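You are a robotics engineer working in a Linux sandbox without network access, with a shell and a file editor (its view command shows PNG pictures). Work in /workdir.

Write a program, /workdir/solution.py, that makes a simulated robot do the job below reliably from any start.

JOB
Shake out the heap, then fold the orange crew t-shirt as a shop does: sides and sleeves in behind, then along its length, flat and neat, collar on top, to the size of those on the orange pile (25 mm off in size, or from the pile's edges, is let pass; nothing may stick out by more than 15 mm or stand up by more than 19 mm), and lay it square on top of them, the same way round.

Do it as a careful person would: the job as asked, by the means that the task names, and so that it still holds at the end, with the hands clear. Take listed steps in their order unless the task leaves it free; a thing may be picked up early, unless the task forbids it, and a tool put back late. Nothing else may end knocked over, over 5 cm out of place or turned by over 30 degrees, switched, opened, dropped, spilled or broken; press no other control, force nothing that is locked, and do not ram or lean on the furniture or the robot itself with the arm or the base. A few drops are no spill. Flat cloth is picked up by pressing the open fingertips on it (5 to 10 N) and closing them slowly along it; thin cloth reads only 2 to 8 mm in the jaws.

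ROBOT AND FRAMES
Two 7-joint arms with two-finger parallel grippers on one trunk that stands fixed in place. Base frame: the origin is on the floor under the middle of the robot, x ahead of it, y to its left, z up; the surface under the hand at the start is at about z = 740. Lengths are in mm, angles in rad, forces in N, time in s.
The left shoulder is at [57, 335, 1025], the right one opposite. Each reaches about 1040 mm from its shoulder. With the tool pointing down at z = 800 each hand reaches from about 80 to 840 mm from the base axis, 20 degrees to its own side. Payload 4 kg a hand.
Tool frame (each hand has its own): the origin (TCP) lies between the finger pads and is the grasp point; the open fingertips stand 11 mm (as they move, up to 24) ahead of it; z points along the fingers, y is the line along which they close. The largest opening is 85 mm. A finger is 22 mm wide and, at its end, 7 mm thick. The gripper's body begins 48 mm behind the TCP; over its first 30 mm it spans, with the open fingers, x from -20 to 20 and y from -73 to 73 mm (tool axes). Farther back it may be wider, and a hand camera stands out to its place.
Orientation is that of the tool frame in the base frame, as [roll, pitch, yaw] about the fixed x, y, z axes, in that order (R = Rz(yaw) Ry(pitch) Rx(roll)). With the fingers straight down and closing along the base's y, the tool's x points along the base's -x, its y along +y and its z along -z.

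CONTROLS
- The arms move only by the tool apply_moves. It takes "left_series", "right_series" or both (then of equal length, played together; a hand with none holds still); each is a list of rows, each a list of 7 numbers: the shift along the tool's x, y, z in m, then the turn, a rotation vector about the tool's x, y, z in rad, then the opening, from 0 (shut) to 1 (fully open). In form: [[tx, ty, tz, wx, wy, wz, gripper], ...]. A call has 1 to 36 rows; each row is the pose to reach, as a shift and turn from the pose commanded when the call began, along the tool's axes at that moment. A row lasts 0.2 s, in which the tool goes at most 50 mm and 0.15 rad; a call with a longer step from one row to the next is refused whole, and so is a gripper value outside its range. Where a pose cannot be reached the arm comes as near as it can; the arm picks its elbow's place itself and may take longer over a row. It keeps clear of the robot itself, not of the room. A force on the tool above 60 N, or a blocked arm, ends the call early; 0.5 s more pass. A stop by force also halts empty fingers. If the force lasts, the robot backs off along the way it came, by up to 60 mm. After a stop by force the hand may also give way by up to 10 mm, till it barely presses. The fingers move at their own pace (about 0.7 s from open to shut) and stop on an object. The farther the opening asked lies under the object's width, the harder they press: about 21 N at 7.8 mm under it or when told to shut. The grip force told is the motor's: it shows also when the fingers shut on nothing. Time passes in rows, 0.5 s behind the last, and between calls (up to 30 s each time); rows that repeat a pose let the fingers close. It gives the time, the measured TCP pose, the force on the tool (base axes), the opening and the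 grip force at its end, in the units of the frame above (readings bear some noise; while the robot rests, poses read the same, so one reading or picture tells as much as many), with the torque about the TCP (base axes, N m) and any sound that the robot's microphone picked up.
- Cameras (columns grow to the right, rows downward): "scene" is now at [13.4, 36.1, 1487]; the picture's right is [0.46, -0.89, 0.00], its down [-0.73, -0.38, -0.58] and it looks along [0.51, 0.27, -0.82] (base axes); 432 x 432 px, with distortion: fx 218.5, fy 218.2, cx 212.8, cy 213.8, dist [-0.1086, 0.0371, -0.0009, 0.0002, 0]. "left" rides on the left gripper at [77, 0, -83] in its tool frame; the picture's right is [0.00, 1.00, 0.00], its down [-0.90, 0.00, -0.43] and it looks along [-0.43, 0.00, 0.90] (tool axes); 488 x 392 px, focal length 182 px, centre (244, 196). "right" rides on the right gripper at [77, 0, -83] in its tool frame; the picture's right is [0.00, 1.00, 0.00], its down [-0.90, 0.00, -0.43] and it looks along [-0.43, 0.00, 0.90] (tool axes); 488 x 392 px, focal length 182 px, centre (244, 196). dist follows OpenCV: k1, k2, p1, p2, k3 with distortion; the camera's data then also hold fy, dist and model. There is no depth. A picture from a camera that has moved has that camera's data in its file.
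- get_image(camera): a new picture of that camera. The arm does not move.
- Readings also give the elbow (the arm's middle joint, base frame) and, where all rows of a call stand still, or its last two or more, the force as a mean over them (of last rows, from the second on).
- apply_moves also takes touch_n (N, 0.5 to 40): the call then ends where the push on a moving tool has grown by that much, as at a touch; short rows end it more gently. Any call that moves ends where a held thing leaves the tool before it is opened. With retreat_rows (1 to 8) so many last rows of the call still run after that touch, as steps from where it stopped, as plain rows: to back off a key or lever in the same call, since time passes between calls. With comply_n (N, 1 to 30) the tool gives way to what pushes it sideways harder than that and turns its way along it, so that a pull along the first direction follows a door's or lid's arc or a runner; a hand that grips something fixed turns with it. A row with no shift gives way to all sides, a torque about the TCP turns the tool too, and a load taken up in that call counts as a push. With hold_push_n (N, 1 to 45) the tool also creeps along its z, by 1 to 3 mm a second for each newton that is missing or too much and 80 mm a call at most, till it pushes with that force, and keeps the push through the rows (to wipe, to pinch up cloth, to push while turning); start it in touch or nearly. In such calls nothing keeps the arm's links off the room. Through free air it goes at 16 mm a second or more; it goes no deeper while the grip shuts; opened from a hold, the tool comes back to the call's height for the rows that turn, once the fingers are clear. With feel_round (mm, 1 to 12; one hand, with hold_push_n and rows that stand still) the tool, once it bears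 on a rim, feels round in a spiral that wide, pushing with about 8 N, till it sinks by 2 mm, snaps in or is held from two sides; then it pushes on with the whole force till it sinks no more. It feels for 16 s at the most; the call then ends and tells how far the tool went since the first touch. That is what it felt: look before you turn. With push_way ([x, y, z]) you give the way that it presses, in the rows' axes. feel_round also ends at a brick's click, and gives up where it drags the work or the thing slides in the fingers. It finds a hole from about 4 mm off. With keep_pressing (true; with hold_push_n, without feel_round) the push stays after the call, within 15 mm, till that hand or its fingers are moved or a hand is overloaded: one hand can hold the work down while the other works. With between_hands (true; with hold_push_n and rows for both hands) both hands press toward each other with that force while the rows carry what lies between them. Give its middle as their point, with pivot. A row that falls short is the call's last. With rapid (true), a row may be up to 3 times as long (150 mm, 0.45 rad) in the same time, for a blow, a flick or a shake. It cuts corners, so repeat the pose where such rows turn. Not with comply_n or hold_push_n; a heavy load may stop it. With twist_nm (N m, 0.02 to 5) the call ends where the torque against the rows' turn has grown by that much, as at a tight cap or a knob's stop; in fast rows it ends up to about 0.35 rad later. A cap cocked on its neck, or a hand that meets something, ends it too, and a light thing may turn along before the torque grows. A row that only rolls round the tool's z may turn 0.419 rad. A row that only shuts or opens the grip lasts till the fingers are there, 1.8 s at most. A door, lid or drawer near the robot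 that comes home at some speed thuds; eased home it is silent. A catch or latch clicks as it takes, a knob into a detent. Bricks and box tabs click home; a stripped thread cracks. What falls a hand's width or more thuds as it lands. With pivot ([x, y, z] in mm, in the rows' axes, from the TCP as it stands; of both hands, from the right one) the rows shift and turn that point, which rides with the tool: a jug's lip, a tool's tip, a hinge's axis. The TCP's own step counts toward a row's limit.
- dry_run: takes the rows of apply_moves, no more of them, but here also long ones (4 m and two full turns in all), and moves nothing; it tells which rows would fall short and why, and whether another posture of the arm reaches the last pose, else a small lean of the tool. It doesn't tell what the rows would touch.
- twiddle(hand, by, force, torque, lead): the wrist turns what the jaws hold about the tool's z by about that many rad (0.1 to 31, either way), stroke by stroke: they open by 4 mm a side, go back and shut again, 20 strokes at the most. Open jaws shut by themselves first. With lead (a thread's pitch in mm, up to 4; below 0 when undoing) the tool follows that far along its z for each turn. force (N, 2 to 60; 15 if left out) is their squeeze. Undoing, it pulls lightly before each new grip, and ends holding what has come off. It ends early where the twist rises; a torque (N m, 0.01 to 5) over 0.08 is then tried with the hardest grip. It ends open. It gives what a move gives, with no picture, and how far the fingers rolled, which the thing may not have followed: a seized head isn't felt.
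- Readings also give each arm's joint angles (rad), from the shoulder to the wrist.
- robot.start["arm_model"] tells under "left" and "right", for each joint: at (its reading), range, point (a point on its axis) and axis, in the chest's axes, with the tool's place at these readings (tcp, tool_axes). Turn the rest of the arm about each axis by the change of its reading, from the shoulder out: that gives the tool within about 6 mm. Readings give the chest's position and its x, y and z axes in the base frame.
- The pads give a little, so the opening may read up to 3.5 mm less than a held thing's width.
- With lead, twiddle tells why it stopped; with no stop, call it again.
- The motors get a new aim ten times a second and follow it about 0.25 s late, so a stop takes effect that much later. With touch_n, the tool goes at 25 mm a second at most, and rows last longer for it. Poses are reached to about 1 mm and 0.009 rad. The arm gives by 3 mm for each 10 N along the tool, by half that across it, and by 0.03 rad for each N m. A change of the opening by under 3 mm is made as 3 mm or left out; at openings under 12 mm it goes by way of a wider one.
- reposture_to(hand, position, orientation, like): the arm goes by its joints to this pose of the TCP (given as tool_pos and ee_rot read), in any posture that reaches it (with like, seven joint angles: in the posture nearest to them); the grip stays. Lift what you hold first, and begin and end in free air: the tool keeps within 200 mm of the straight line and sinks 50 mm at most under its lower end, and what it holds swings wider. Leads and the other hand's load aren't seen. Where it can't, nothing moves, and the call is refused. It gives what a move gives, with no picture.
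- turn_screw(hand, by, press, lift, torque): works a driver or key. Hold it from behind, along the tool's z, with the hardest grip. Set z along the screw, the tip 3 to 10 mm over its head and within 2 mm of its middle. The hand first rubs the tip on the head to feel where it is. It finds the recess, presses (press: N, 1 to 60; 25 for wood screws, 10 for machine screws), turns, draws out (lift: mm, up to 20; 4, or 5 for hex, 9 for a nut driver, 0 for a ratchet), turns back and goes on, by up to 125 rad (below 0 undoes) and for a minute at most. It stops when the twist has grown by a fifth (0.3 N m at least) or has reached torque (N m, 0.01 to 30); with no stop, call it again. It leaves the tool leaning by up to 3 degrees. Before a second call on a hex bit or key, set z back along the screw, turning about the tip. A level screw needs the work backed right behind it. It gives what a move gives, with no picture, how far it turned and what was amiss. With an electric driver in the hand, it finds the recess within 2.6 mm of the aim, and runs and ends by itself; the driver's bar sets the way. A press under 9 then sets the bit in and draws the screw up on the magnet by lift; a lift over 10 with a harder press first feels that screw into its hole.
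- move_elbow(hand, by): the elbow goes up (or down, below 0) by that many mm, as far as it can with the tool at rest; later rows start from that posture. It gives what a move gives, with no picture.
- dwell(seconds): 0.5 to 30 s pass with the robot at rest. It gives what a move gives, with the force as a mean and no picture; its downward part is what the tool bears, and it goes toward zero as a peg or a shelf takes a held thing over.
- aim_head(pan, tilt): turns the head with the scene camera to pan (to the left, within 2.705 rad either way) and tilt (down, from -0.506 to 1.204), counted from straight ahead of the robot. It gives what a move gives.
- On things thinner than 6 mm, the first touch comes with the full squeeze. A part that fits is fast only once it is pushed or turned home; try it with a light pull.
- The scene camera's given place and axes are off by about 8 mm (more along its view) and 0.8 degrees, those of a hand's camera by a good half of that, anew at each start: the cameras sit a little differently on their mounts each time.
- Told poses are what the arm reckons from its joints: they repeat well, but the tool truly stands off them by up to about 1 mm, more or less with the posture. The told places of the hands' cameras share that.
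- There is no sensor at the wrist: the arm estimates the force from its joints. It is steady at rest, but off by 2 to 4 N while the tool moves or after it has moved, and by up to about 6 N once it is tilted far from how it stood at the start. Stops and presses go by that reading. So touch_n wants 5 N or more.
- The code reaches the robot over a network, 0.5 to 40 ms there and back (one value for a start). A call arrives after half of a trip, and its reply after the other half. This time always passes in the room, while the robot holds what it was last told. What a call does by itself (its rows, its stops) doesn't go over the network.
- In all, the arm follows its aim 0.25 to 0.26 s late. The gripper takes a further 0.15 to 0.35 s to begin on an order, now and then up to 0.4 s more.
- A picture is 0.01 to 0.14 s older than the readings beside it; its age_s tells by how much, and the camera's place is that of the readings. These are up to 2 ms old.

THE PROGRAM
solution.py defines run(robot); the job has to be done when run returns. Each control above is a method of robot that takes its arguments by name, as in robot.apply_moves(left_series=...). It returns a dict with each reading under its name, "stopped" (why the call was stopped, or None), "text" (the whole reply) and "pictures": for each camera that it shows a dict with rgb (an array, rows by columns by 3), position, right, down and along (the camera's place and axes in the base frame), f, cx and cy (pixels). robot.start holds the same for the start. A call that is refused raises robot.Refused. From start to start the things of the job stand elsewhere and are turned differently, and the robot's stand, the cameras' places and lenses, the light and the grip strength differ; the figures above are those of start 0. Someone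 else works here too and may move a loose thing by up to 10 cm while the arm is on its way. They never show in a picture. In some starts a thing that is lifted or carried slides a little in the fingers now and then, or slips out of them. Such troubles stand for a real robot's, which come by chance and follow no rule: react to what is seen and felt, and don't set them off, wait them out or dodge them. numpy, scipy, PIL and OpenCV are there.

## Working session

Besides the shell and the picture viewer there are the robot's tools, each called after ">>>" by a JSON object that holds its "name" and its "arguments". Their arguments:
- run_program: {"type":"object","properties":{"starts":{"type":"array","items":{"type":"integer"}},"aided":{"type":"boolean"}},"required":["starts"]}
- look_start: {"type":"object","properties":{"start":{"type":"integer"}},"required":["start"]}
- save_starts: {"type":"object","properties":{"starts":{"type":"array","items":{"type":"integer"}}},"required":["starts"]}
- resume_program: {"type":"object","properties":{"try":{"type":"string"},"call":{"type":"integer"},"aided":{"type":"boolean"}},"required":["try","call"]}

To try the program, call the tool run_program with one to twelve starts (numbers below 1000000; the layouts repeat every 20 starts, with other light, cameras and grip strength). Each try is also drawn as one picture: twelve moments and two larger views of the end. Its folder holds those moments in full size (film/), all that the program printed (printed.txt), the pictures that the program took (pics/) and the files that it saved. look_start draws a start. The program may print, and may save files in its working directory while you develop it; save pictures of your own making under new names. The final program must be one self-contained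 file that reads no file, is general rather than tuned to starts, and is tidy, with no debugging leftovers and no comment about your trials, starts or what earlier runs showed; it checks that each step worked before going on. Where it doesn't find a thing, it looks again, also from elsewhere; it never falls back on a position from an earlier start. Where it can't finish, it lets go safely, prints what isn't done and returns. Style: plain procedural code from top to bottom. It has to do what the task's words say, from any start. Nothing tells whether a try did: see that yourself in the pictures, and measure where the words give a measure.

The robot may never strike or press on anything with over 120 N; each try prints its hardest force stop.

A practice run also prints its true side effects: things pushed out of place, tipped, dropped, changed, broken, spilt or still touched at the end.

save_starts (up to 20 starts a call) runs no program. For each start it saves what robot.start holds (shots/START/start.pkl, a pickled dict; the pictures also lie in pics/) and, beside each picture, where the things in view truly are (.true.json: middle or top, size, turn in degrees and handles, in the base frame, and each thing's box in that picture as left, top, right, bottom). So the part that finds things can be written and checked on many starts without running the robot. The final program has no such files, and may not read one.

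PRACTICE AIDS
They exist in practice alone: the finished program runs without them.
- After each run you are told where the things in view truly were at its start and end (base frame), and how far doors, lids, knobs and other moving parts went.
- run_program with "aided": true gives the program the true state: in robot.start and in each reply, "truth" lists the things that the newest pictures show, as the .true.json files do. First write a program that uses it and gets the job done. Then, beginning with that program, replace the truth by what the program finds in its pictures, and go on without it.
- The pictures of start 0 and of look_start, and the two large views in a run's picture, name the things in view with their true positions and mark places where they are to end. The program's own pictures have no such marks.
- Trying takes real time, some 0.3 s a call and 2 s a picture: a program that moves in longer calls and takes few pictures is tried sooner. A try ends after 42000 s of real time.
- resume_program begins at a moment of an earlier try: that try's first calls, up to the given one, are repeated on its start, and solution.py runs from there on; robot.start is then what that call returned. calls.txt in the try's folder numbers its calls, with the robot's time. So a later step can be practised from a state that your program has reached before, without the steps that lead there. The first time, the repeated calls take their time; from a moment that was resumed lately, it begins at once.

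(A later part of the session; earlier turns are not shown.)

```bash
cd /workdir && cat src/c_vision.py src/d_fit.py
```

```text
# ---------------------------------------------------------------- pictures

CELL = 3.0
GRID = np.stack(np.meshgrid(np.arange(150, 1050, CELL), np.arange(-620, 840, CELL), indexing="ij"), -1)
ORANGE = 0.19


def snap(camera):
    """A picture, with how orange each pixel is and which pixels the hand's open fingers leave free."""
    reply = state["robot"].get_image(camera=camera)
    trace_truth(camera, reply)  # DEV
    picture = prepared(reply["pictures"][camera], camera)
    return {**picture, **state["head"]} if camera == "scene" else picture


def prepared(picture, camera):
    colour = cv2.GaussianBlur(picture["rgb"].astype(np.float32), (0, 0), 0.6)
    rows, columns = np.indices(colour.shape[:2])
    below, aside = rows - picture["cy"], np.abs(columns - picture["cx"])
    free = (below < 22 + 0.4 * np.maximum(aside - 115, 0)) | ((aside < 48) & (below < 105)) | (camera == "scene")
    return {**picture, "free": free.astype(np.float32), "shade": np.log(colour[..., 0] + 10),
            "orange": (colour[..., 0] - colour[..., 2]) / (colour.sum(-1) + 20)}


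def pixels(picture, points):
    """Columns and rows at which points appear; off the picture for those that do not."""
    ray = np.asarray(points, float) - picture["position"]
    depth = np.maximum(ray @ picture["along"], 1.0)
    x, y = ray @ picture["right"] / depth, ray @ picture["down"] / depth
    r2 = x * x + y * y
    k1, k2, p1, p2, k3 = picture["dist"] if picture.get("dist") is not None else np.zeros(5)
    gain = 1 + k1 * r2 + k2 * r2 ** 2 + k3 * r2 ** 3
    column = picture["cx"] + picture["f"] * (x * gain + 2 * p1 * x * y + p2 * (r2 + 2 * x * x))
    row = picture["cy"] + picture.get("fy", picture["f"]) * (y * gain + p1 * (r2 + 2 * y * y) + 2 * p2 * x * y)
    return [np.where((depth < 20) | (r2 > 3.5), -9, value).astype(np.float32) for value in (column, row)]


def orange_at(pictures, points):
    """How orange a grid of points looks in the first picture that shows each; zero where none does."""
    orange = np.zeros(points.shape[:2], np.float32)
    for picture in reversed(pictures):
        place = pixels(picture, points)
        shown = cv2.remap(picture["free"], *place, cv2.INTER_LINEAR) > 0.99
        orange = np.where(shown, cv2.remap(picture["orange"], *place, cv2.INTER_LINEAR), orange)
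    return orange


def patches(orange, places, smallest):
    """The orange patches of a grid: outline, area, middle and the places of the lettering on each."""
    cell = distance(places[0, 0], places[0, 1])
    level = max(ORANGE, 0.5 * np.median(orange[orange > ORANGE])) if np.any(orange > ORANGE) else ORANGE
    mask = cv2.morphologyEx((orange > level).astype(np.uint8), cv2.MORPH_OPEN, np.ones((3, 3), np.uint8))
    found = []
    for contour in cv2.findContours(mask, cv2.RETR_EXTERNAL, cv2.CHAIN_APPROX_NONE)[0]:
        filled = cv2.fillPoly(np.zeros_like(mask), [contour], 1)
        if filled.sum() * cell ** 2 > smallest:
            inner = cv2.erode(filled, np.ones((9, 9), np.uint8)) > 0
            pale = inner & (orange < 0.8 * np.median(orange[filled > 0]))
            found.append({"outline": places[contour[:, 0, 1], contour[:, 0, 0]], "area": filled.sum() * cell ** 2,
                          "middle": places[filled > 0].mean(0), "lettering": places[pale]})
    return found


def shirt_in(pictures, z=TABLE + 4):
    """The shirt as it lies on the table, told apart from the pile."""
    orange = orange_at(pictures, at_height(GRID, z))
    orange[np.all(np.abs(unplaced(state["pile"], GRID)) < state["pile"]["size"] / 2 + [35, 25], -1)] = 0
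    found = [patch for patch in patches(orange, GRID, 4000) if patch["outline"][:, 1].max() > state["pile"]["origin"][1] + 100]
    if not found:
        raise Setback("the shirt is not to be seen on the table")
    return max(found, key=lambda patch: patch["area"])


def hanging_in(picture, below, across):
    """The cloth that hangs in the upright plane through a point, as (offset along across, height)."""
    places = np.stack(np.meshgrid(np.arange(-520, 520, 4.0), np.arange(TABLE - 120, below[2] + 40, 4.0), indexing="ij"), -1)
    points = at_height(below, 0) + places[..., :1] * at_height(across, 0) + places[..., 1:] * UP
    orange = orange_at([picture], points)
    ray = points - picture["position"]
    for z in (TABLE, state["pile"]["top"]):
        behind = picture["position"][:2] + ray[..., :2] * (z - picture["position"][2]) / np.minimum(ray[..., 2:], -1)
        orange[np.all(np.abs(unplaced(state["pile"], behind)) < state["pile"]["size"] / 2 + 32, -1)] = 0
    found = [patch for patch in patches(orange, places, 9000) if patch["outline"][:, 1].max() > below[2] - 300]
    if not found:
        raise Setback("no cloth hangs from the hands")
    return max(found, key=lambda patch: patch["area"])


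def rectangle_of(outline):
    """The frame of an oblong patch: its middle, the bearing of its long side and its size."""
    corners = cv2.boxPoints(cv2.minAreaRect(outline.astype(np.float32))).astype(float)
    long_side = max(corners[1] - corners[0], corners[2] - corners[1], key=np.linalg.norm)
    frame = {"origin": corners.mean(0), "angle": wrapped(2 * angle_of(long_side)) / 2}
    for _ in range(3):
        local = unplaced(frame, outline)
        half = np.ptp(local, axis=0) / 2
        sides = [np.polyfit(*local[(np.abs(local[:, 0]) < 0.7 * half[0]) & (s * local[:, 1] > 0)].T, 1) for s in (-1, 1)]
        frame = {"origin": placed(frame, [(local[:, 0].min() + local[:, 0].max()) / 2, (sides[0][1] + sides[1][1]) / 2]),
                 "angle": frame["angle"] + (sides[0][0] + sides[1][0]) / 2}
    return {**frame, "size": np.array([2 * half[0], sides[1][1] - sides[0][1]])}


def tip_of(outline, direction, inset):
    """A place to pinch, just inside the outline's farthest point in a direction."""
    tip = outline[np.argmax(outline @ direction)]
    near = outline[np.linalg.norm(outline - tip, axis=1) < 50]
    return tip - inset * unit(unit(tip - near.mean(0)) + 0.5 * np.asarray(direction))


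def behind_arms(picture, points):
    """Which of these points an arm may hide from the head's camera."""
    links = []
    for hand in HANDS:
        pose = measured(hand)
        joints = [SHOULDER[hand], state["reply"][hand + "_elbow"],
                  *(pose["at"] + pose["axes"] @ point for point in ([0, 0, -HAND_LENGTH], [40, 0, -170], [25, 0, -70]))]
        links += [np.linspace(first, second, 14) for first, second in zip(joints, joints[1:])]
    arms, rays = np.vstack(links) - picture["position"], points - picture["position"]
    along = rays @ arms.T / np.linalg.norm(rays, axis=1, keepdims=True)
    return ((arms ** 2).sum(1) - along ** 2).min(1) < 66 ** 2


def edge_gaps(picture, points, normals, z, reach):
    """How far out along each normal the cloth's edge lies from each point; NaN where none shows."""
    steps = np.arange(-reach, reach + 1, 2.0)
    orange = orange_at([picture], at_height(points[:, None] + steps[:, None] * normals[:, None], z))
    level = 0.5 * np.median(orange[orange > ORANGE]) if np.any(orange > ORANGE) else ORANGE
    ends = (orange[:, :-1] > level) & (orange[:, 1:] <= level)
    last = ends.shape[1] - 1 - ends[:, ::-1].argmax(1)
    inside, outside = (orange[np.arange(len(points)), last + step] for step in (0, 1))
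    shown = ends.any(1) & ~behind_arms(picture, at_height(points + steps[last, None] * normals, z))
    return np.where(shown, steps[last] + 2 * (inside - level) / np.maximum(inside - outside, 1e-6), np.nan)


def bow_of(gaps):
    """The parabola through gaps that are spaced from -1 to 1; some of them are NaN and some are stray."""
    seen = np.isfinite(gaps)
    if seen.sum() < 6:
        return np.zeros(3)
    rows, curve = np.vander(np.linspace(-1, 1, len(gaps))[seen], 3), np.array([0, 0, np.median(gaps[seen])])
    for width in (30, 20, 12, 9):
        weighted = rows.T / (1 + ((gaps[seen] - rows @ curve) / width) ** 2) ** 2
        curve = np.linalg.solve(weighted @ rows + np.diag([0.2, 0.05, 1e-6]), weighted @ gaps[seen])
    return curve


def adjust_head_camera(shirt):
    """Correct the head camera's place, so that it sees the shirt's outline where the hand's camera does."""
    picture = snap("scene")
    rim, normals = resample(shirt["outline"], 10)
    gaps = edge_gaps(picture, rim, normals, TABLE + 4, 36)
    rim, normals, gaps = (values[np.isfinite(gaps)] for values in (rim, normals, gaps))
    rays = at_height(rim + gaps[:, None] * normals, TABLE + 4) - picture["position"]

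    def misses(change):
        place, ways = picture["position"] + 8 * change[:3], rays @ rotation(0.012 * change[3:]).T
        hits = place + ways * (TABLE + 4 - place[2]) / ways[:, 2:]
        return ((hits[:, :2] - rim) * normals).sum(1)

    effects = np.stack([misses(step) - misses(np.zeros(6)) for step in np.eye(6)], 1)
    change = np.zeros(6)
    for width in (20, 12, 8, 6, 4, 4, 3, 3):
        weighted = effects.T / (1 + (misses(change) / width) ** 2) ** 2
        change -= np.linalg.solve(weighted @ effects + 30 * np.eye(6), weighted @ misses(change) + 30 * change)
    log("head", change, len(gaps), np.mean(np.abs(misses(change)) < 3))  # DEV
    state["head"] = {"position": picture["position"] + 8 * change[:3],
                     **{axis: rotation(0.012 * change[3:]) @ picture[axis] for axis in ("right", "down", "along")}}


def faint_line(picture, frame, start, along, across, reach, marks):
    """How far across from a start a faint line on the cloth lies; marks pairs offsets from it with their brightness."""
    offsets, lengths = np.arange(-reach - 10, reach + 11.0), np.linspace(0, 1, 45)
    responses = []
    for slope in np.arange(-14, 15, 2):
        local = start + lengths[:, None, None] * (along + slope * np.array(across)) + offsets[:, None] * across
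        shade = cv2.remap(picture["shade"], *pixels(picture, at_height(placed(frame, local), TABLE + 8)), cv2.INTER_LINEAR)
        response = sum(weight * np.roll(gaussian_filter1d(shade, 1.5, axis=1), -offset, axis=1) for offset, weight in marks)
        responses.append(np.sort(response, axis=0)[8:-8].mean(0)[10:-10])
    log("faint", np.max(responses) * 100, np.max(responses) / np.std(responses))  # DEV
    return np.max(responses, axis=0).argmax() - reach


def heights_at(pictures, places, levels):
    """The height of the cloth over a grid of places: the level at which two pictures, side by side, show the same grain.

    Where they match at no level, the lowest is given.
    """
    def blurred(image, width):
        return cv2.GaussianBlur(image, (0, 0), width)

    grains = [picture["shade"] - gaussian_filter1d(picture["shade"], 2, axis=1) for picture in pictures]
    grains = [grain / np.sqrt(blurred(grain ** 2, 2.5) + 2e-5) for grain in grains]
    likeness = []
    for z in levels:
        a, b = (cv2.remap(grain, *pixels(picture, at_height(places, z)), cv2.INTER_CUBIC) for grain, picture in zip(grains, pictures))
        likeness.append(blurred(a * b, 5) / np.sqrt(blurred(a * a, 5) * blurred(b * b, 5) + 1e-9))
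    best = np.where(np.max(likeness, axis=0) > 0.45, np.argmax(likeness, axis=0), 0).astype(np.uint8)
    return blurred(levels[cv2.medianBlur(best, 9)], 2)


# ---------------------------------------------------------------- the shirt's pattern

# Half the outline of the shirt lying flat, as (across from the middle, up from the hem).
HALF_PATTERN = np.array([(0, 656), (25, 657), (50, 662), (75, 673), (140, 641), (210, 616), (371, 515),
                         (298, 391), (250, 398), (243, 0), (0, 0)], float)
PATTERN = np.vstack([HALF_PATTERN[::-1], HALF_PATTERN[1:-1] * [-1, 1]])
HALF_WIDTH, LENGTH, LETTERING = 243.0, 673.0, 457.0


def resample(polygon, step, smooth=7.0):
    """Evenly spaced points round a closed polygon, and their outward normals."""
    closed = np.vstack([polygon, polygon[:1]]).astype(float)
    along = np.r_[0, np.cumsum(np.linalg.norm(np.diff(closed, axis=0), axis=1))]
    marks = np.linspace(0, along[-1], max(int(along[-1] / step), 8), endpoint=False)
    points = np.stack([np.interp(marks, along, closed[:, k]) for k in (0, 1)], 1)
    tangent = gaussian_filter1d(points, smooth / step, axis=0, order=1, mode="wrap")
    normals = np.sign(cv2.contourArea(points.astype(np.float32), True)) * tangent[:, ::-1] * [1, -1]
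    return points, normals / (np.linalg.norm(normals, axis=1, keepdims=True) + 1e-9)


EDGE, EDGE_NORMALS = resample(PATTERN, 10)
EDGE_WEIGHT = np.where(EDGE[:, 1] < 380, 0.55, np.where(np.abs(EDGE[:, 0]) < 90, 2.0, 1.2))


def settle(fit, rim, normals):
    """Slide and turn the pattern onto a rim, noting how well each point of its edge is met."""
    fit, tree = dict(fit), cKDTree(np.hstack([rim, 22 * normals]))
    for width in (24, 18, 14, 12, 10, 10, 10):
        points = placed(fit, EDGE)
        far, i = tree.query(np.hstack([points, 22 * turned(EDGE_NORMALS, fit["angle"])]))
        fit["met"] = np.exp(-0.5 * (far / width) ** 2)
        weight = fit["met"] + 1e-6
        middle = weight @ points / weight.sum()
        arm = points - middle
        rows = np.c_[normals[i], (arm[:, 0] * normals[i, 1] - arm[:, 1] * normals[i, 0]) / 200]
        gap = ((rim[i] - points) * normals[i]).sum(1)
        step = np.linalg.solve(rows.T @ (rows * weight[:, None]) + 0.3 * np.eye(3), rows.T @ (gap * weight))
        fit["origin"] = turned(fit["origin"] - middle, step[2] / 200) + middle + step[:2]
        fit["angle"] += step[2] / 200
    return fit


def depth_in(polygon, points):
    """How far each point lies inside the polygon; below zero outside."""
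    polygon = np.asarray(polygon, np.float32)
    return np.array([cv2.pointPolygonTest(polygon, (float(x), float(y)), True) for x, y in points])


def filling(outline, step):
    low = outline.min(0)
    mask = np.zeros(((outline.max(0) - low) / step).astype(int) + 2, np.uint8)
    cv2.fillPoly(mask, [np.round((outline - low) / step).astype(np.int32)[:, ::-1]], 1)
    return np.argwhere(mask) * step + low


def best_spot(shirt, frame, hand, direction, margin, reach=1005.0):
    """The place that the hand reaches, a margin inside the outline, that lies farthest in a direction of the frame."""
    places = filling(shirt["outline"], CELL)
    places = places[(cKDTree(shirt["outline"]).query(places)[0] > margin) & within_reach(hand, places, reach)]
    if not len(places):
        raise Setback("the shirt is out of reach")
    local = unplaced(frame, places)
    return local[np.argmax(local @ direction)]


def fit_pattern(shirt):
    """The pose of the pattern that explains most of the outline of a partly open shirt."""
    rim, normals = resample(shirt["outline"], 4)
    guesses = []
    for angle in np.arange(0, 2 * np.pi, 0.07):
        i, j = np.nonzero(turned(EDGE_NORMALS, angle) @ normals[::2].T > 0.94)
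        cells = np.round((rim[::2][j] - turned(EDGE - [0, LETTERING], angle)[i]) / 12).astype(int)
        low = cells.min(0)
        votes = np.zeros(cells.max(0) - low + 1, np.float32)
        np.add.at(votes, tuple((cells - low).T), EDGE_WEIGHT[i])
        votes = cv2.GaussianBlur(votes, (0, 0), 0.9)
        best = np.unravel_index(votes.argmax(), votes.shape)
        guesses.append((votes.max(), angle, (best + low) * 12.0 - turned([0, LETTERING], angle)))
    inner = filling(shirt["outline"], 15)
    fits = []
    for _, angle, origin in sorted(guesses, key=lambda guess: -guess[0])[:36]:
        fit = settle({"angle": angle, "origin": origin}, rim, normals)
        spill = np.mean(depth_in(PATTERN, unplaced(fit, inner)) < -15)
        in_band = np.all(np.abs(unplaced(fit, shirt["lettering"]) - [0, LETTERING]) < [110, 40], axis=1)
        fit["ink"] = in_band.sum() * CELL ** 2
        fit["score"] = 10 * fit["met"] @ EDGE_WEIGHT - 2500 * spill + min(fit["ink"] / 8, 150)
        fits.append(fit)
    return max(fits, key=lambda fit: fit["score"])


def anchored(frame, shirt, direction, level):
    """The frame, tied to the part of the outline that lies beyond a level in one of its directions."""
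    rim, normals = resample(unplaced(frame, shirt["outline"]), 8)
    part = rim @ direction > level
    return {**frame, "rim": rim[part], "normals": normals[part]}


def follow(frame, picture):
    """Where an anchored frame has slid to, as the head's camera sees it, and what share of its rim is in place."""
    rim, normals = placed(frame, frame["rim"]), turned(frame["normals"], frame["angle"])
    gaps, middle = edge_gaps(picture, rim, normals, TABLE + 5, 44), rim.mean(0)
    effects = np.c_[normals, (turned(rim - middle, np.pi / 2) * normals).sum(1) / 200]
    step = np.zeros(3)
    for width in (25, 16, 11, 8, 6, 6):
        weight = np.nan_to_num(1 / (1 + ((gaps - effects @ step) / width) ** 2) ** 2)
        step = np.linalg.solve(effects.T * weight @ effects + np.diag([1.5, 1.5, 25]), effects.T * weight @ np.nan_to_num(gaps))
    in_view = max(np.sum(~behind_arms(picture, at_height(rim, TABLE))), 20)
    log("follow", step, weight.sum(), in_view, len(rim))  # DEV
    return {**frame, "origin": turned(frame["origin"] - middle, step[2] / 200) + middle + step[:2],
            "angle": frame["angle"] + step[2] / 200, "in place": weight.sum() / in_view}


def share_met(fit, across, up):
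    """How well the shirt follows the pattern's edge within a range across and a range up."""
    part = (EDGE[:, 0] >= min(across)) & (EDGE[:, 0] <= max(across)) & (EDGE[:, 1] >= up[0]) & (EDGE[:, 1] <= up[1])
    return float(fit["met"][part].mean())


def edges_across(local, side, levels):
    """How far across the outline's left (side 1) or right (-1) edge lies at some levels up."""
    bands = [side * local[np.abs(local[:, 1] - level) < 8, 0] for level in levels]
    if sum(len(band) > 0 for band in bands) < 0.8 * len(bands):
        raise Setback("the shirt has lost its shape")
    return np.interp(levels, *np.transpose([(level, side * band.max()) for level, band in zip(levels, bands) if len(band)]))


def edge_line(local, side, up):
    """Slope and offset of that edge within a range up."""
    levels = np.linspace(*up, 12)
    return np.polyfit(levels, edges_across(local, side, levels), 1)


def edge_at(local, across, sense):
    """How far up (sense 1) or down (-1) the outline reaches at a place across."""
    near = local[np.abs(local[:, 0] - across) < 12, 1]
    if not len(near):
        raise Setback("the shirt has lost its shape")
    return sense * np.max(sense * near)
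```

```bash
cd /workdir && cat src/e_steps.py
```

```text
# ---------------------------------------------------------------- handling cloth

LAYER = 2.0
PARKED = {"left": (480, 660, 1150), "right": (420, -340, 1200)}


def camera_over(hand, spot, z, yaw=None, lean=0.42):
    """The pose, with open jaws, that puts the hand's camera at a height over a spot."""
    axes = pointing(azimuth(hand, spot) if yaw is None else yaw, lean)
    return {"at": at_height(spot, z) - axes @ CAMERA_ON_HAND, "axes": axes, "open": JAWS}


def go_and_look(poses):
    """Take empty hands to poses from which to look; where an arm is in its own way, it goes by its joints."""
    try:
        move(poses, {}, speed=650.0)
    except Setback:
        for hand in poses:
            repose(hand, poses[hand])


def picture_from_above(spot):
    """The right hand's picture of what lies at a spot; always taken alike, so that the camera's errors cancel."""
    go_and_look({"left": {**in_air("left", PARKED["left"]), "open": JAWS},
                 "right": camera_over("right", np.minimum(spot - [30, 0], [760, 150]), 1230, 0.0, 0.15)})
    return snap("right")


def look():
    """Take the empty hands up, and find the shirt with their cameras."""
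    poses = {"left": camera_over("left", (345, 380), 1400, 0.0, 0.41), "right": camera_over("right", (400, 60), 1300, 0.7)}
    poses = {hand: poses[hand] for hand in HANDS if not holds(hand)}
    go_and_look(poses)
    pictures = [snap(hand) for hand in poses]
    shirt = {**shirt_in(pictures), "picture": pictures[0]}
    if shirt["area"] > 165000 and not state["head"]:
        adjust_head_camera(shirt)
    for hand in poses:
        untwist(hand)
    return shirt


def pressing(hand, spot, level, axes, width, force):
    """The pose in which fingertips that have just been set down at a level press with about a force."""
    excess = state["reply"][hand + "_wrist_force"][2] - force
    return tips_on(spot, max(level + np.clip(excess / 3.3, -3.0, 10.0), TABLE + 1.0) - 1.0, axes, width)


def press_and_shut(spots, axes, width, layers, force):
    """Set the open fingertips on the cloth, close them along it and lift a little."""
    level = TABLE + LAYER * layers - 2.5
    above = {hand: {**tips_on(spots[hand], level + 70, axes[hand], width), "open": width} for hand in spots}
    above.update({hand: in_air(hand, PARKED[hand]) for hand in HANDS if hand not in spots and not holds(hand)})
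    move(above, {}, {**{hand: tips_on(spots[hand], level, axes[hand], width) for hand in spots}, "speed": 200.0}, speed=650.0)
    down = {hand: pressing(hand, spots[hand], level, axes[hand], width / 2, force)["at"] for hand in spots}
    move({hand: {"at": down[hand] - 3 * np.cross(axes[hand][:, 1], UP), "open": 0.6 * width} for hand in spots},
         {hand: {"at": down[hand], "open": 0.0} for hand in spots})
    move({"rows": 3}, shifted(spots, 25 * UP))


def pinch(spots, axes, inward, width, layers=2, force=8.0, tilt=0.0, thickness=(1.0, JAWS)):
    """Pinch the cloth at a spot for each hand, till it has a thickness in the jaws.

    With too little a hand tries again harder and farther in, with too much more lightly.
    With a tilt, the outer finger stands lower than the inner one, and scoops up the edge.
    """
    closing = {hand: axes[hand][:, 1] * np.sign(axes[hand][:2, 1] @ (inward - spots[hand])) for hand in spots}
    axes = {hand: rotation(tilt * np.cross(closing[hand], UP)) @ axes[hand] for hand in spots}
    wanting, effort = list(spots), 0
    for attempt in range(5):
        again = {hand: spots[hand] + 8 * max(effort, 0) * unit(inward - spots[hand]) for hand in wanting}
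        log("pinch", again, width, effort)  # DEV
        press_and_shut(again, axes, min(width * 1.22 ** max(effort, 0), JAWS), layers, force + 2 * effort)
        got = {hand: state["reply"][hand + "_gripper_width"] for hand in spots}
        wanting = [hand for hand in spots if not thickness[0] < got[hand] < thickness[1]]
        if not wanting or attempt >= 2 and all(holds(hand) for hand in spots) or attempt == 4:
            break
        if any(holds(hand) for hand in wanting):
            spread_out(wanting, TABLE + LAYER * layers, width, 40)
        effort += 1 if got[wanting[0]] <= thickness[0] else -1
    if not all(holds(hand) for hand in spots):
        let_go(list(spots))
        raise Setback("the fingers closed on nothing")


def let_go(hands, away=(0.0, 0.0), width=40.0):
    """Open the jaws where they are, and take them up clear of the cloth."""
    move({hand: {"open": width} for hand in hands}, shifted(hands, at_height(away, 4)), shifted(hands, at_height(away, 100)), speed=300.0)


def spread_out(hands, level, width=52.0, rise=100):
    """Let go by opening the fingertips while they press, which draws the pinched cloth flat again."""
    spots = {hand: fingertips(hand)[:2] for hand in hands}
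    move({hand: tips_on(spots[hand], level, state[hand]["axes"]) for hand in hands}, speed=150.0)
    down = {hand: pressing(hand, spots[hand], level, state[hand]["axes"], width / 2, 6.0) for hand in hands}
    move(down, {hand: {"open": width} for hand in hands}, {hand: {"at": down[hand]["at"] + rise * UP} for hand in hands}, speed=300.0)


def shake(hands, times):
    carry(hands, *[shifted(hands, -110 * UP), shifted(hands, 0 * UP)] * times, {"rows": 2}, speed=600.0)


def abreast(middle, z, span, bearing):
    """Both hands in the air, span apart, across a bearing."""
    poses = {hand: in_air(hand, at_height(middle + SIDE[hand] * span / 2 * heading(bearing + np.pi / 2), z + 20), bearing + state["yaws"][hand])
             for hand in HANDS}
    return {hand: {**pose, "at": pose["at"] - 20 * UP - tips_ahead(5) * pose["axes"][:, 2]} for hand, pose in poses.items()}


def fingertips(hand):
    return state[hand]["at"] + tips_ahead(5) * state[hand]["axes"][:, 2]


def hands_apart():
    return distance(fingertips("left"), fingertips("right"))


# ---------------------------------------------------------------- shaking out

HANGING_HEIGHT = 1545.0
# For each hand: where it lets the shirt hang, the way it then draws it, and where the other hand waits.
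DRAWING = {"left": ((590, 100), 1.6, (480, -260)), "right": ((450, 255), -0.42, (520, 640))}


def take_lowest_point(hand):
    """Hang and shake the shirt from one hand, trail it onto the table, and pinch its end with the other.

    Gives the length of cloth between the hands.
    """
    other = OTHER[hand]
    spot, bearing, aside = DRAWING[hand]
    spot, way = np.array(spot, float), heading(bearing)
    legs = [shifted([hand], 80 * UP), {hand: in_air(hand, at_height(spot, 1150)), other: in_air(other, at_height(aside, 1080))}]
    if holds(other):
        legs += [{other: {"open": JAWS}}]
    carry([hand], *legs, {hand: in_air(hand, at_height(spot, HANGING_HEIGHT))}, speed=600.0)
    for arm in HANDS:
        untwist(arm)
    shake([hand], 2)
    picture = snap("scene")
    across = heading(angle_of(spot - picture["position"][:2]) + np.pi / 2)
    length = np.clip(HANGING_HEIGHT - hanging_in(picture, state[hand]["at"], across)["outline"][:, 1].min(), 380, 740)
    log("hang", hand, length)  # DEV
    for again in (False, True):
        trail = [{hand: in_air(hand, at_height(spot + gone * way, TABLE + length - sunk))} for gone, sunk in ((50, 5), (200, 80), (420, 175))]
        trail[-1][other] = camera_over(other, spot + 185 * way - 110 * heading(azimuth(other, spot)), 1140)
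        back = [{other: in_air(other, at_height(aside, 1080))}, {hand: in_air(hand, at_height(spot, TABLE + length + 150)), "rows": 7}]
        carry([hand], *back * again, *trail, {}, speed=400.0)
        tip = tip_of(shirt_in([snap(other)])["outline"], -way, 18)
        trailing = distance(tip, fingertips(hand)[:2])
        length = fingertips(hand)[2] - TABLE + 0.65 * trailing
        log("trail", trailing, length)  # DEV
        if trailing > 130:
            break
        length -= 70
    if not within_reach(other, tip) or trailing < 100:
        raise Setback("the end of the shirt is out of reach")
    axes = table_axes(other, tip, bearing)
    if other == "left":  # turned about, so that its wrist has room to turn with the shirt later
        move({other: {"axes": pointing(1.2)}}, speed=650.0)
        axes = table_axes(other, tip, bearing - 0.25) @ rotation(np.pi * UP)
    state["yaws"][other] = np.pi / 2 if other == "left" else 0.0
    pinch({other: tip}, {other: axes}, tip + 100 * way, 50.0)
    return length


def raise_between(slack, taut):
    """Lift the shirt between both hands, stretch it from a slack span till it pulls, and shake it.

    Gives the span, and how far the shirt hangs down.
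    """
    middle, z = np.array([540.0, 340.0]), 1430.0
    carry(HANDS, shifted(HANDS, 70 * UP), abreast(middle, 1130, min(slack, hands_apart() + 100), 0.0),
          abreast(middle, z, slack, 0.0), {}, speed=550.0)
    pulled = send(waypoints([abreast(middle, z, taut, 0.0)], 50.0), touch_n=6.0)
    span = hands_apart() - 14 * bool(pulled)
    log("span", slack, taut, span)  # DEV
    wide, low = abreast(middle, z, span, 0.0), abreast(middle, z - 110, span, 0.0)
    carry(HANDS, wide, low, wide, low, wide, {"rows": 2}, speed=600.0)
    return span, z - hanging_in(snap("scene"), at_height(middle, z), np.array([0.0, 1.0]))["outline"][:, 1].min()


def lay_down(span, depth):
    """Lower the hanging shirt till it touches and draw it out flat, turning so that its collar comes near.

    The left hand lets go; the right one holds on, just above the pile's height.
    """
    anchor, reach = np.array([376.0, 595.0]), min(depth, 430)
    course = [(-50, depth + 35, -0.2), (-35, depth - 10, -0.24), (55, depth - 40, -0.43),
              (0.5 * reach, 0.55 * depth, -0.66), (reach - 110, 125, -0.68), (reach, 62, -0.68)]
    legs = [abreast(anchor + gone * heading(bearing) - 138 * heading(bearing + np.pi / 2), TABLE + height, span, bearing)
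            for gone, height, bearing in course]
    corner = legs[-1]["left"]["at"][:2] + tips_ahead(5) * legs[-1]["left"]["axes"][:2, 2]
    legs[-1]["left"] = tips_on(corner, TABLE + 25, table_axes("left", corner, state["yaws"]["left"] - 0.68))
    carry(HANDS, {**legs[0], "rows": 7}, {"rows": 2})
    peek("lay")  # DEV
    carry(HANDS, *legs[1:-1], {**legs[-1], "speed": 250.0}, speed=350.0)
    spread_out(["left"], TABLE + 5)


def lay_from_far_ends(hand):
    """From a hold at any point, find far ends of the shirt by hanging it, and lay it out between two of them."""
    for _ in range(3):
        length = take_lowest_point(hand)
        hand = OTHER[hand]
        if length > 560:
            break
    span, depth = raise_between(min(length - 60, 650), min(length + 110, 720))
    log("depth", depth)  # DEV
    lay_down(span, np.clip(depth, 300, 620))


def take_with(hand, spot, inward):
    other = OTHER[hand]
    move({other: in_air(other, PARKED[other]), hand: in_air(hand, at_height(spot, 1000))}, speed=650.0)
    pinch({hand: spot}, {hand: table_axes(hand, spot, angle_of(spot - inward))}, inward, 50.0, layers=3)
    state["yaws"][hand] = 0.0


def take_anywhere(shirt, bearing=None):
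    """Pinch the outline where it lies toward a bearing, or else where it sticks out farthest."""
    rim = np.array([point for point in shirt["outline"] if any(within_reach(hand, point) for hand in HANDS)])
    if not len(rim):
        raise Setback("the shirt is out of reach")
    rays = rim - shirt["middle"]
    lengths = np.linalg.norm(rays, axis=1)
    best = np.argmax(lengths if bearing is None else rays @ heading(bearing) / lengths)
    spot = tip_of(rim[np.linalg.norm(rim - rim[best], axis=1) < 60], unit(rays[best]), 20)
    take_with("right" if distance(spot, SHOULDER["right"][:2]) < 880 else "left", spot, shirt["middle"])


def lies_on_diagonal(shirt, fit):
    """Whether the shirt lies flat and face down, but for one corner of the hem that is folded over its back."""
    if fit["score"] < 850 or fit["ink"] > 300 or abs(wrapped(fit["angle"] - np.pi / 2 - 0.08)) > 0.25 or not holds("right"):
        return False
    local, levels = unplaced(fit, shirt["outline"]), np.linspace(70, 400, 23)
    crease = edge_line(local, -1, (120, 380))
    crooked = np.std(edges_across(local, -1, levels) - np.polyval(edge_line(local, -1, (70, 400)), levels))
    log("crease", crease, np.polyval(crease, 247), crooked, unplaced(fit, fingertips("right")[:2]))  # DEV
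    return abs(np.polyval(crease, 247)) < 45 and abs(crease[0] + 1.0) < 0.27 and crooked < 8.5


def shake_out():
    """Open the shirt out until it lies on its diagonal; gives it and the pattern's place."""
    while True:
        held = [hand for hand in HANDS if holds(hand)]
        if held:
            lay_from_far_ends(held[0])
        shirt = look()
        fit = fit_pattern(shirt)
        log_fit(fit, shirt)  # DEV
        if lies_on_diagonal(shirt, fit) or held and MOCK:
            return shirt, fit
        check_time()
        if not holds("right"):
            state["tries"] += 1
            take_anywhere(shirt, None if shirt["area"] < 100000 else np.pi + 0.9 * (-1) ** state["tries"])
```

```bash
cd /workdir && cat src/f_fold.py
```

```text
# ---------------------------------------------------------------- folding

SIDE_LEVELS = np.linspace(20, 615, 44)  # the levels above the hem at which the sides' creases are checked


def arch(first, target, start, end, height, rise=400.0):
    """Poses along an arch on which a flap hangs without pulling, turning from one orientation to another."""
    (tilt, yaw), (last_tilt, last_yaw) = tilt_and_yaw(start), tilt_and_yaw(end)
    return [tips_on(first + share * (target - first), TABLE + height + min(0.42 * distance(target, first) * np.sin(np.pi * share), rise),
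                    rotation(tilt + share * (last_tilt - tilt)) @ pointing(yaw + share * wrapped(last_yaw - yaw)))
            for share in np.linspace(0.125, 1, 8)]


def swing_over(arches):
    """Carry what the hands hold along an arch for each, slowing down at the end."""
    legs = [dict(zip(arches, poses)) for poses in zip(*arches.values())]
    carry(list(arches), *legs[:-1], {**legs[-1], "speed": 200.0}, {}, speed=450.0)


def fold_over(anchor, crease, outward, grips, slack, ending, layers):
    """Carry what the hands hold over a crease's places in an anchored frame, till the cloth folds there, and let go.

    grips are the places where the held cloth would lie flat, slack is what the bend takes up on the way
    of each hand, and ending gives the last orientation of a hand that has to turn with the cloth.
    The middle of a side's crease is drawn in when it is taut and bulges when it is slack, which the right hand evens out.
    """
    start, out = {hand: state[hand]["axes"] for hand in HANDS}, turned(outward, anchor["angle"])
    ends = placed(follow(anchor, snap("scene")), crease[[0, len(crease) // 2, -1]])
    along, half = unit(ends[2] - ends[0]), distance(ends[0], ends[2]) / 2
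    targets = {hand: mirrored(grips[hand], line) + slack[hand] * out for hand, line in zip(HANDS, (ends[:2], ends[1:]))}
    way_back, first = {hand: [] for hand in HANDS}, 0
    for _ in range(4):
        arches = {hand: arch(grips[hand], targets[hand], start[hand], ending.get(hand, table_axes(hand, targets[hand], None, 0.55)),
                             LAYER * layers + 12) for hand in HANDS}
        swing_over({hand: way_back[hand] + arches[hand][first:] for hand in HANDS})
        picture = snap("scene")
        frame = follow(anchor, picture)
        gaps = edge_gaps(picture, placed(frame, crease), np.tile(out, (len(crease), 1)), TABLE + 1.6 * layers, 70)
        bow = bow_of(gaps)
        short = {hand: np.polyval(bow, np.clip((targets[hand] - ends[1]) @ along / half, -0.85, 0.85)) for hand in HANDS}
        waist = bow[0]
        log("short", short, waist, gaps[::3])  # DEV
        overdrawn = min(short.values()) < -11 or waist > 11
        if max(short.values()) < 8 and waist > -12 and not overdrawn:
            break
        for hand in HANDS:
            targets[hand] = targets[hand] - np.clip(1.9 * short[hand], -80, 80) * out
        targets["right"] -= np.clip(2.5 * waist, -30, 50) * (abs(waist) > 8) * along
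        first = 3 if overdrawn else 6
        way_back = {hand: arches[hand][-2:first - 2:-1] for hand in HANDS}
    move(shifted(HANDS, -7 * UP), speed=150.0)
    let_go(HANDS, -38 * out, 24.0)
    return frame


def held_places():
    return {hand: fingertips(hand)[:2] for hand in HANDS}


def pinch_flap(fit, corner):
    """Pinch the folded corner of the hem alone, which is two sheets thick; gives how far from the corner that worked.

    With too little in the jaws the hand tries harder; where it has rumpled the cloth, it goes on along the side's edge.
    """
    back, effort = 0, 0
    for _ in range(6):
        spot = placed(fit, corner - [back, 0] - 5.6 * effort)
        log("pinch", spot, back, effort)  # DEV
        press_and_shut({"left": spot}, {"left": table_axes("left", spot, 1.5)}, 25.0 * 1.22 ** effort, 5.1, 2.0 + 2 * effort)
        thickness = state["reply"]["left_gripper_width"]
        if 1.7 < thickness < 4.1:
            return back
        if holds("left"):
            spread_out(["left"], TABLE + LAYER * 5.1, 25.0, 40)
            back = (back + 24) % 72
        effort = min(effort + 1, 2) if thickness <= 1.7 else 0
    raise Setback("the folded corner could not be pinched alone")


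def open_flap(shirt, fit):
    """Turn the folded corner of the hem out, so that the shirt lies open; the left hand keeps it.

    The corner is found by the hem's stitching and the shadow of the side's edge.
    """
    stitch = 208 + faint_line(shirt["picture"], fit, np.array([208, 430]), np.array([0, -150]), [1, 0], 33, [(-7, 0.5), (0, -1), (7, 0.5)])
    edge = 480 + faint_line(shirt["picture"], fit, np.array([180, 480]), np.array([-110, 0]), [0, 1], 48, [(-4, 1), (3, -1)])
    log("flap", stitch, edge)  # DEV
    back = pinch_flap(fit, np.array([stitch - 3, edge - 17]))
    target = placed(fit, [-168, 30 + back])
    swing_over({"left": arch(held_places()["left"], target, state["left"]["axes"], table_axes("left", target), 42)})
    anchor = anchored(fit, shirt, [1, 0.55], 262)
    if follow(anchor, snap("scene"))["in place"] < 0.35 and not MOCK:
        raise Setback("the shirt did not open flat")
    return {**anchor, "held corner": [-212, 20 + back]}


def strip_width(up):
    """How wide the shirt is folded: narrower toward the hem, which is to lie hidden and where the sides are to meet."""
    return state["pile"]["size"][1] + np.interp(up, [0, 320, 620], [-62, -9, -3])


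def fold_right_side(frame):
    """Fold the side whose sleeve and corner the hands hold onto the back.

    A hand that stands far out holds the sleeve's end, low down. Nearer in it holds the sleeve's top,
    and the loose end rolls into the fold and swells it, so that the fold is tucked in farther there.
    """
    across, up = unplaced(frame, held_places()["right"])
    loose = np.interp(across, [-266, -254], [0, 1])
    sleeve = [across, 497 + loose * (up - 509)]
    crease = np.c_[loose * np.interp(SIDE_LEVELS, [150, 480], [0, 10]) - strip_width(SIDE_LEVELS) / 2, SIDE_LEVELS]
    log("sleeve", across, up, sleeve)  # DEV
    return fold_over(frame, crease, [-1, 0], {"left": placed(frame, frame["held corner"]), "right": placed(frame, sleeve)},
                     {"left": 34, "right": 38}, {"right": pointing(1.1, 0.55, 1.25)}, 5)


def fold_left_side(frame):
    """Fold the other side onto the back, so that the strip is as wide as the pile."""
    shirt = look()
    fit = settle(frame, *resample(shirt["outline"], 4))
    log_fit(fit, shirt)  # DEV
    edges = edges_across(unplaced(fit, shirt["outline"]), -1, SIDE_LEVELS)
    middles = edges + strip_width(SIDE_LEVELS) / 2
    fit["seam"] = -np.median(edges[1:4])  # how far from the new crease the two sides will meet at the hem
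    middle, at_hem = np.percentile(middles[SIDE_LEVELS > 320], 25), np.median(middles[1:4])
    middles = np.interp(SIDE_LEVELS, [0, 320], [np.clip(middle, at_hem - 25, at_hem), middle])
    crease = np.c_[middles + strip_width(SIDE_LEVELS) / 2, SIDE_LEVELS]
    points = {"right": best_spot(shirt, fit, "right", [1, 0.5], 16), "left": best_spot(shirt, fit, "left", [1, -1], 16)}
    log("side", points, (edges + strip_width(SIDE_LEVELS) / 2)[::3], middle, at_hem)  # DEV
    if abs(middle) > 70 or points["left"][0] - crease[0, 0] < 40 or points["right"][0] - crease[-1, 0] < 90:
        raise Setback("the shirt does not lie with one side folded and the other out")
    spots = {hand: placed(fit, points[hand]) for hand in HANDS}
    pinch(spots, {hand: table_axes(hand, spots[hand], None, lean) for hand, lean in zip(HANDS, (0.58, 0.86))}, placed(fit, [0, 300]), 38.0)
    return fold_over(anchored(fit, shirt, [-1, 0], -60), crease, [1, 0], held_places(), {"left": 10, "right": 48},
                     {"right": pointing(-0.5, 0.35, 1.1)}, 6)


def strip_in(shirt, fit, length):
    """The pattern's frame, set on the middle of the upper part of a shirt folded to about a length, and the outline in it."""
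    local = unplaced(fit, shirt["outline"])
    low, high = local[:, 1].min(), local[:, 1].max()
    sides = [edges_across(local, side, np.linspace(max(low + 30, high - 330), high - 65, 12)) for side in (-1, 1)]
    log("strip", [edges_across(local, side, np.linspace(low + 40, high - 65, 7)) for side in (-1, 1)], low, high)  # DEV
    if abs(high - low - length) > 85 or abs(np.median(sides[1] - sides[0]) - state["pile"]["size"][1]) > 70:
        raise Setback("a fold did not give the size that it should")
    frame = {"origin": placed(fit, [np.median(np.mean(sides, axis=0)), 0]), "angle": fit["angle"]}
    return frame, unplaced(frame, shirt["outline"])


def fold_length(frame):
    """Fold the hem up over the back, held where the two sides meet so that they cannot fall open.

    The hand stops short, and then draws on till the packet is as long as the pile.
    """
    shirt, seam, length = look(), frame["seam"], state["pile"]["size"][0] - 6
    if np.ptp(unplaced(frame, shirt["outline"])[:, 1]) < length + 45:
        return frame
    frame, local = strip_in(shirt, frame, LENGTH)
    hem, bearing = np.median(local[local[:, 1] < local[:, 1].min() + 45, 1]), frame["angle"] - np.pi / 2
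    level = local[:, 1].max() - length
    sides = [np.polyval(edge_line(local, side, (hem + 35, hem + 115)), hem + 19) for side in (-1, 1)]
    across = np.clip(sides[1] - seam, np.mean(sides) - 20, np.mean(sides) + 20)
    spot = placed(frame, [across, edge_at(local, across, -1) + VARIANT["inset"]])
    log("hem", hem, sides, level, seam, across)  # DEV
    pinch({"left": spot}, {"left": table_axes("left", spot, bearing)}, placed(frame, [across, 130]), VARIANT["jaws"],
          layers=3, force=10.0, thickness=(2.8, JAWS))
    peek("hem held")  # DEV
    anchor, crease = anchored(frame, shirt, [0, 1], level + 90), np.linspace([100, level], [-100, level], 30)
    target = np.array([across - np.mean(sides), 2 * level - unplaced(frame, held_places()["left"])[1] - 115])
    ending = pointing(bearing, 0.52, bearing - 2.1)
    poses = arch(spot, placed(frame, target), state["left"]["axes"], ending, 36, 140)
    for _ in range(4):
        swing_over({"left": poses})
        picture = snap("scene")
        frame = follow(anchor, picture)
        gaps = edge_gaps(picture, placed(frame, crease), np.tile(heading(bearing), (len(crease), 1)), TABLE + 19, 90)
        short = np.nanmedian(gaps) if np.isfinite(gaps).sum() > 3 else 0.0
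        log("short", short, target, gaps[::3])  # DEV
        if short < 6:
            break
        target[1] += min(1.8 * short, 90)
        poses = [tips_on(placed(frame, target), TABLE + 36, ending)]
    move(shifted(["left"], -7 * UP), speed=150.0)
    let_go(["left"], -38 * heading(bearing), 30.0)
    return frame


def at_fold(hand, bearing, pitch=0.0):
    """A hand that leans in from the packet's side, closes across its fold, and is pitched toward a bearing."""
    return rotation(at_height(pitch * heading(bearing - np.pi / 2), 0)) @ pointing(bearing - SIDE[hand] * 1.52, 0.62)


def holding(grip, middle, z, bearing, slope=0.0):
    """Both hands at the packet's fold, to either side of a point; the packet runs down from it, sloping toward a bearing."""
    toward_collar = at_height(np.sin(slope) * heading(bearing), -np.cos(slope))
    offset = at_height(grip["half"] * heading(bearing + np.pi / 2), 0) + grip["stagger"] * toward_collar
    choices = []
    for pitch in np.arange(0, 1.55, 0.04):
        axes = {hand: at_fold(hand, bearing, pitch) for hand in HANDS}
        poses = {hand: {"at": at_height(middle, z) + SIDE[hand] * offset - tips_ahead(5) * axes[hand][:, 2], "axes": axes[hand]} for hand in HANDS}
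        strain = sum(max(abs(wrist_span(hand, *poses[hand].values()) - 510) - 180, 0) for hand in HANDS)
        choices.append((strain + 20 * abs(pitch - 0.47 * slope), poses))
    return min(choices, key=lambda choice: choice[0])[1]


def lift_onto_pile(frame):
    """Lift the packet by its fold, and lay it on the pile with its front up and its collar away."""
    find_pile(state["pile"]["origin"])
    packet, pile = shirt_in([picture_from_above(placed(frame, [0, 490]))], TABLE + 16), state["pile"]
    frame, local = strip_in(packet, frame, pile["size"][0])
    sides = [edges_across(local, side, local[:, 1].min() + np.array([30, 40])).mean() for side in (-1, 1)]
    across = {hand: np.mean(sides) + SIDE[hand] * (pile["size"][1] / 2 - 72) for hand in HANDS}
    crease = {hand: edge_at(local, across[hand], -1) for hand in HANDS}
    length = local[:, 1].max() - (crease["left"] + crease["right"]) / 2
    log("packet", sides, crease, length)  # DEV
    spots = {hand: placed(frame, [across[hand], crease[hand] + 18]) for hand in HANDS}
    start, bearing = (spots["left"] + spots["right"]) / 2, frame["angle"] - np.pi / 2
    pinch(spots, {hand: at_fold(hand, bearing) for hand in HANDS}, packet["middle"], 64.0, layers=3, tilt=0.16, thickness=(5.0, JAWS))
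    grip = {"half": (across["left"] - across["right"]) / 2, "stagger": (crease["left"] - crease["right"]) / 2}
    clear, way = pile["top"] + length + 25, -(length - 15) * heading(bearing)
    rising = [holding(grip, start + 0.7 * (1 - np.cos(phase)) * way, TABLE + 25 + (length - 15) * np.sin(phase), bearing, phase - 1.57)
              for phase in (0.4, 0.8, 1.2, 1.57)]
    far, near = length / 2 + 18, -length / 2 + 28
    drag = np.clip(1035 - distance(placed(pile, [far, grip["half"]]), SHOULDER["left"][:2]), 0, VARIANT["drag"])
    log("drag", drag)  # DEV
    course = [(far + drag, length + 25, 0.0), (far + drag, length - 10, 0.0), (far + drag - 40, length - 40, 0.1),
              (far + 0.8 * drag - 120, length - 115, 0.4), (near + 0.5 * drag + 120, 135, 0.9), (near + 0.3 * drag + 40, 60, 1.3), (near, 22, 1.5)]
    legs = [holding(grip, placed(pile, [along, 0]), pile["top"] + height, pile["angle"], slope) for along, height, slope in course]
    carry(HANDS, *rising, holding(grip, start + 0.5 * way, clear, bearing), speed=350.0)
    peek("hanging")  # DEV
    carry(HANDS, legs[0], {"rows": 2}, speed=250.0)
    peek("over pile")  # DEV
    carry(HANDS, *legs[1:], {}, speed=250.0)
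    let_go(HANDS, -48 * heading(pile["angle"]), 30.0)
    move({"left": in_air("left", (450, 250, 1100))}, speed=650.0)


def bumps_on_pile():
    """The places where the laid shirt stands up from its usual level, and by how much; the highest first."""
    pile = state["pile"]
    pictures = [picture_from_above(pile["origin"] + [0, aside]) for aside in (60, -60)]
    places = placed(pile, np.stack(np.meshgrid(np.arange(-165, 150, 1.5), np.arange(-112, 113, 1.5), indexing="ij"), -1))
    heights = heights_at(pictures, places, pile["top"] + np.arange(-10, 70, 2.0))
    log("heights", np.percentile(heights, [5, 50, 95, 100]))  # DEV
    heights, bumps = heights - np.median(heights), []
    for _ in range(VARIANT["pats"]):
        top = np.unravel_index(heights.argmax(), heights.shape)
        bumps.append((places[top], heights[top]))
        heights[np.linalg.norm(places - places[top], axis=-1) < 42] = 0
    log("bumps", [[*unplaced(pile, place), height] for place, height in bumps])  # DEV
    return bumps


def pat_flat():
    """Press down whatever stands up from the laid shirt; gives the height of the highest bump that is left."""
    for enough in VARIANT["enough"]:
        bumps = bumps_on_pile()
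        if bumps[0][1] < enough:
            return bumps[0][1]
        legs = []
        for place in [place for place, height in bumps if height > 7]:
            high, low = ({"right": {**tips_on(place, state["pile"]["top"] + z, table_axes("right", place), 22), "open": 22.0}} for z in (62, VARIANT["pat"]))
            legs += [high, {**low, "speed": 130.0}, {}, high]
        move(legs[0], {}, speed=650.0)
        move(*legs[1:], speed=400.0)


def overhang():
    """How far the cloth reaches beyond the pile's near, right, far and left edge."""
    pile = state["pile"]
    found = patches(orange_at([picture_from_above(pile["origin"])], at_height(GRID, pile["top"] + 6)), GRID, 40000)
    local = unplaced(pile, min(found, key=lambda patch: distance(patch["middle"], pile["origin"]))["outline"])
    return np.r_[-local.min(0), local.max(0)] - np.tile(pile["size"] / 2, 2)
```

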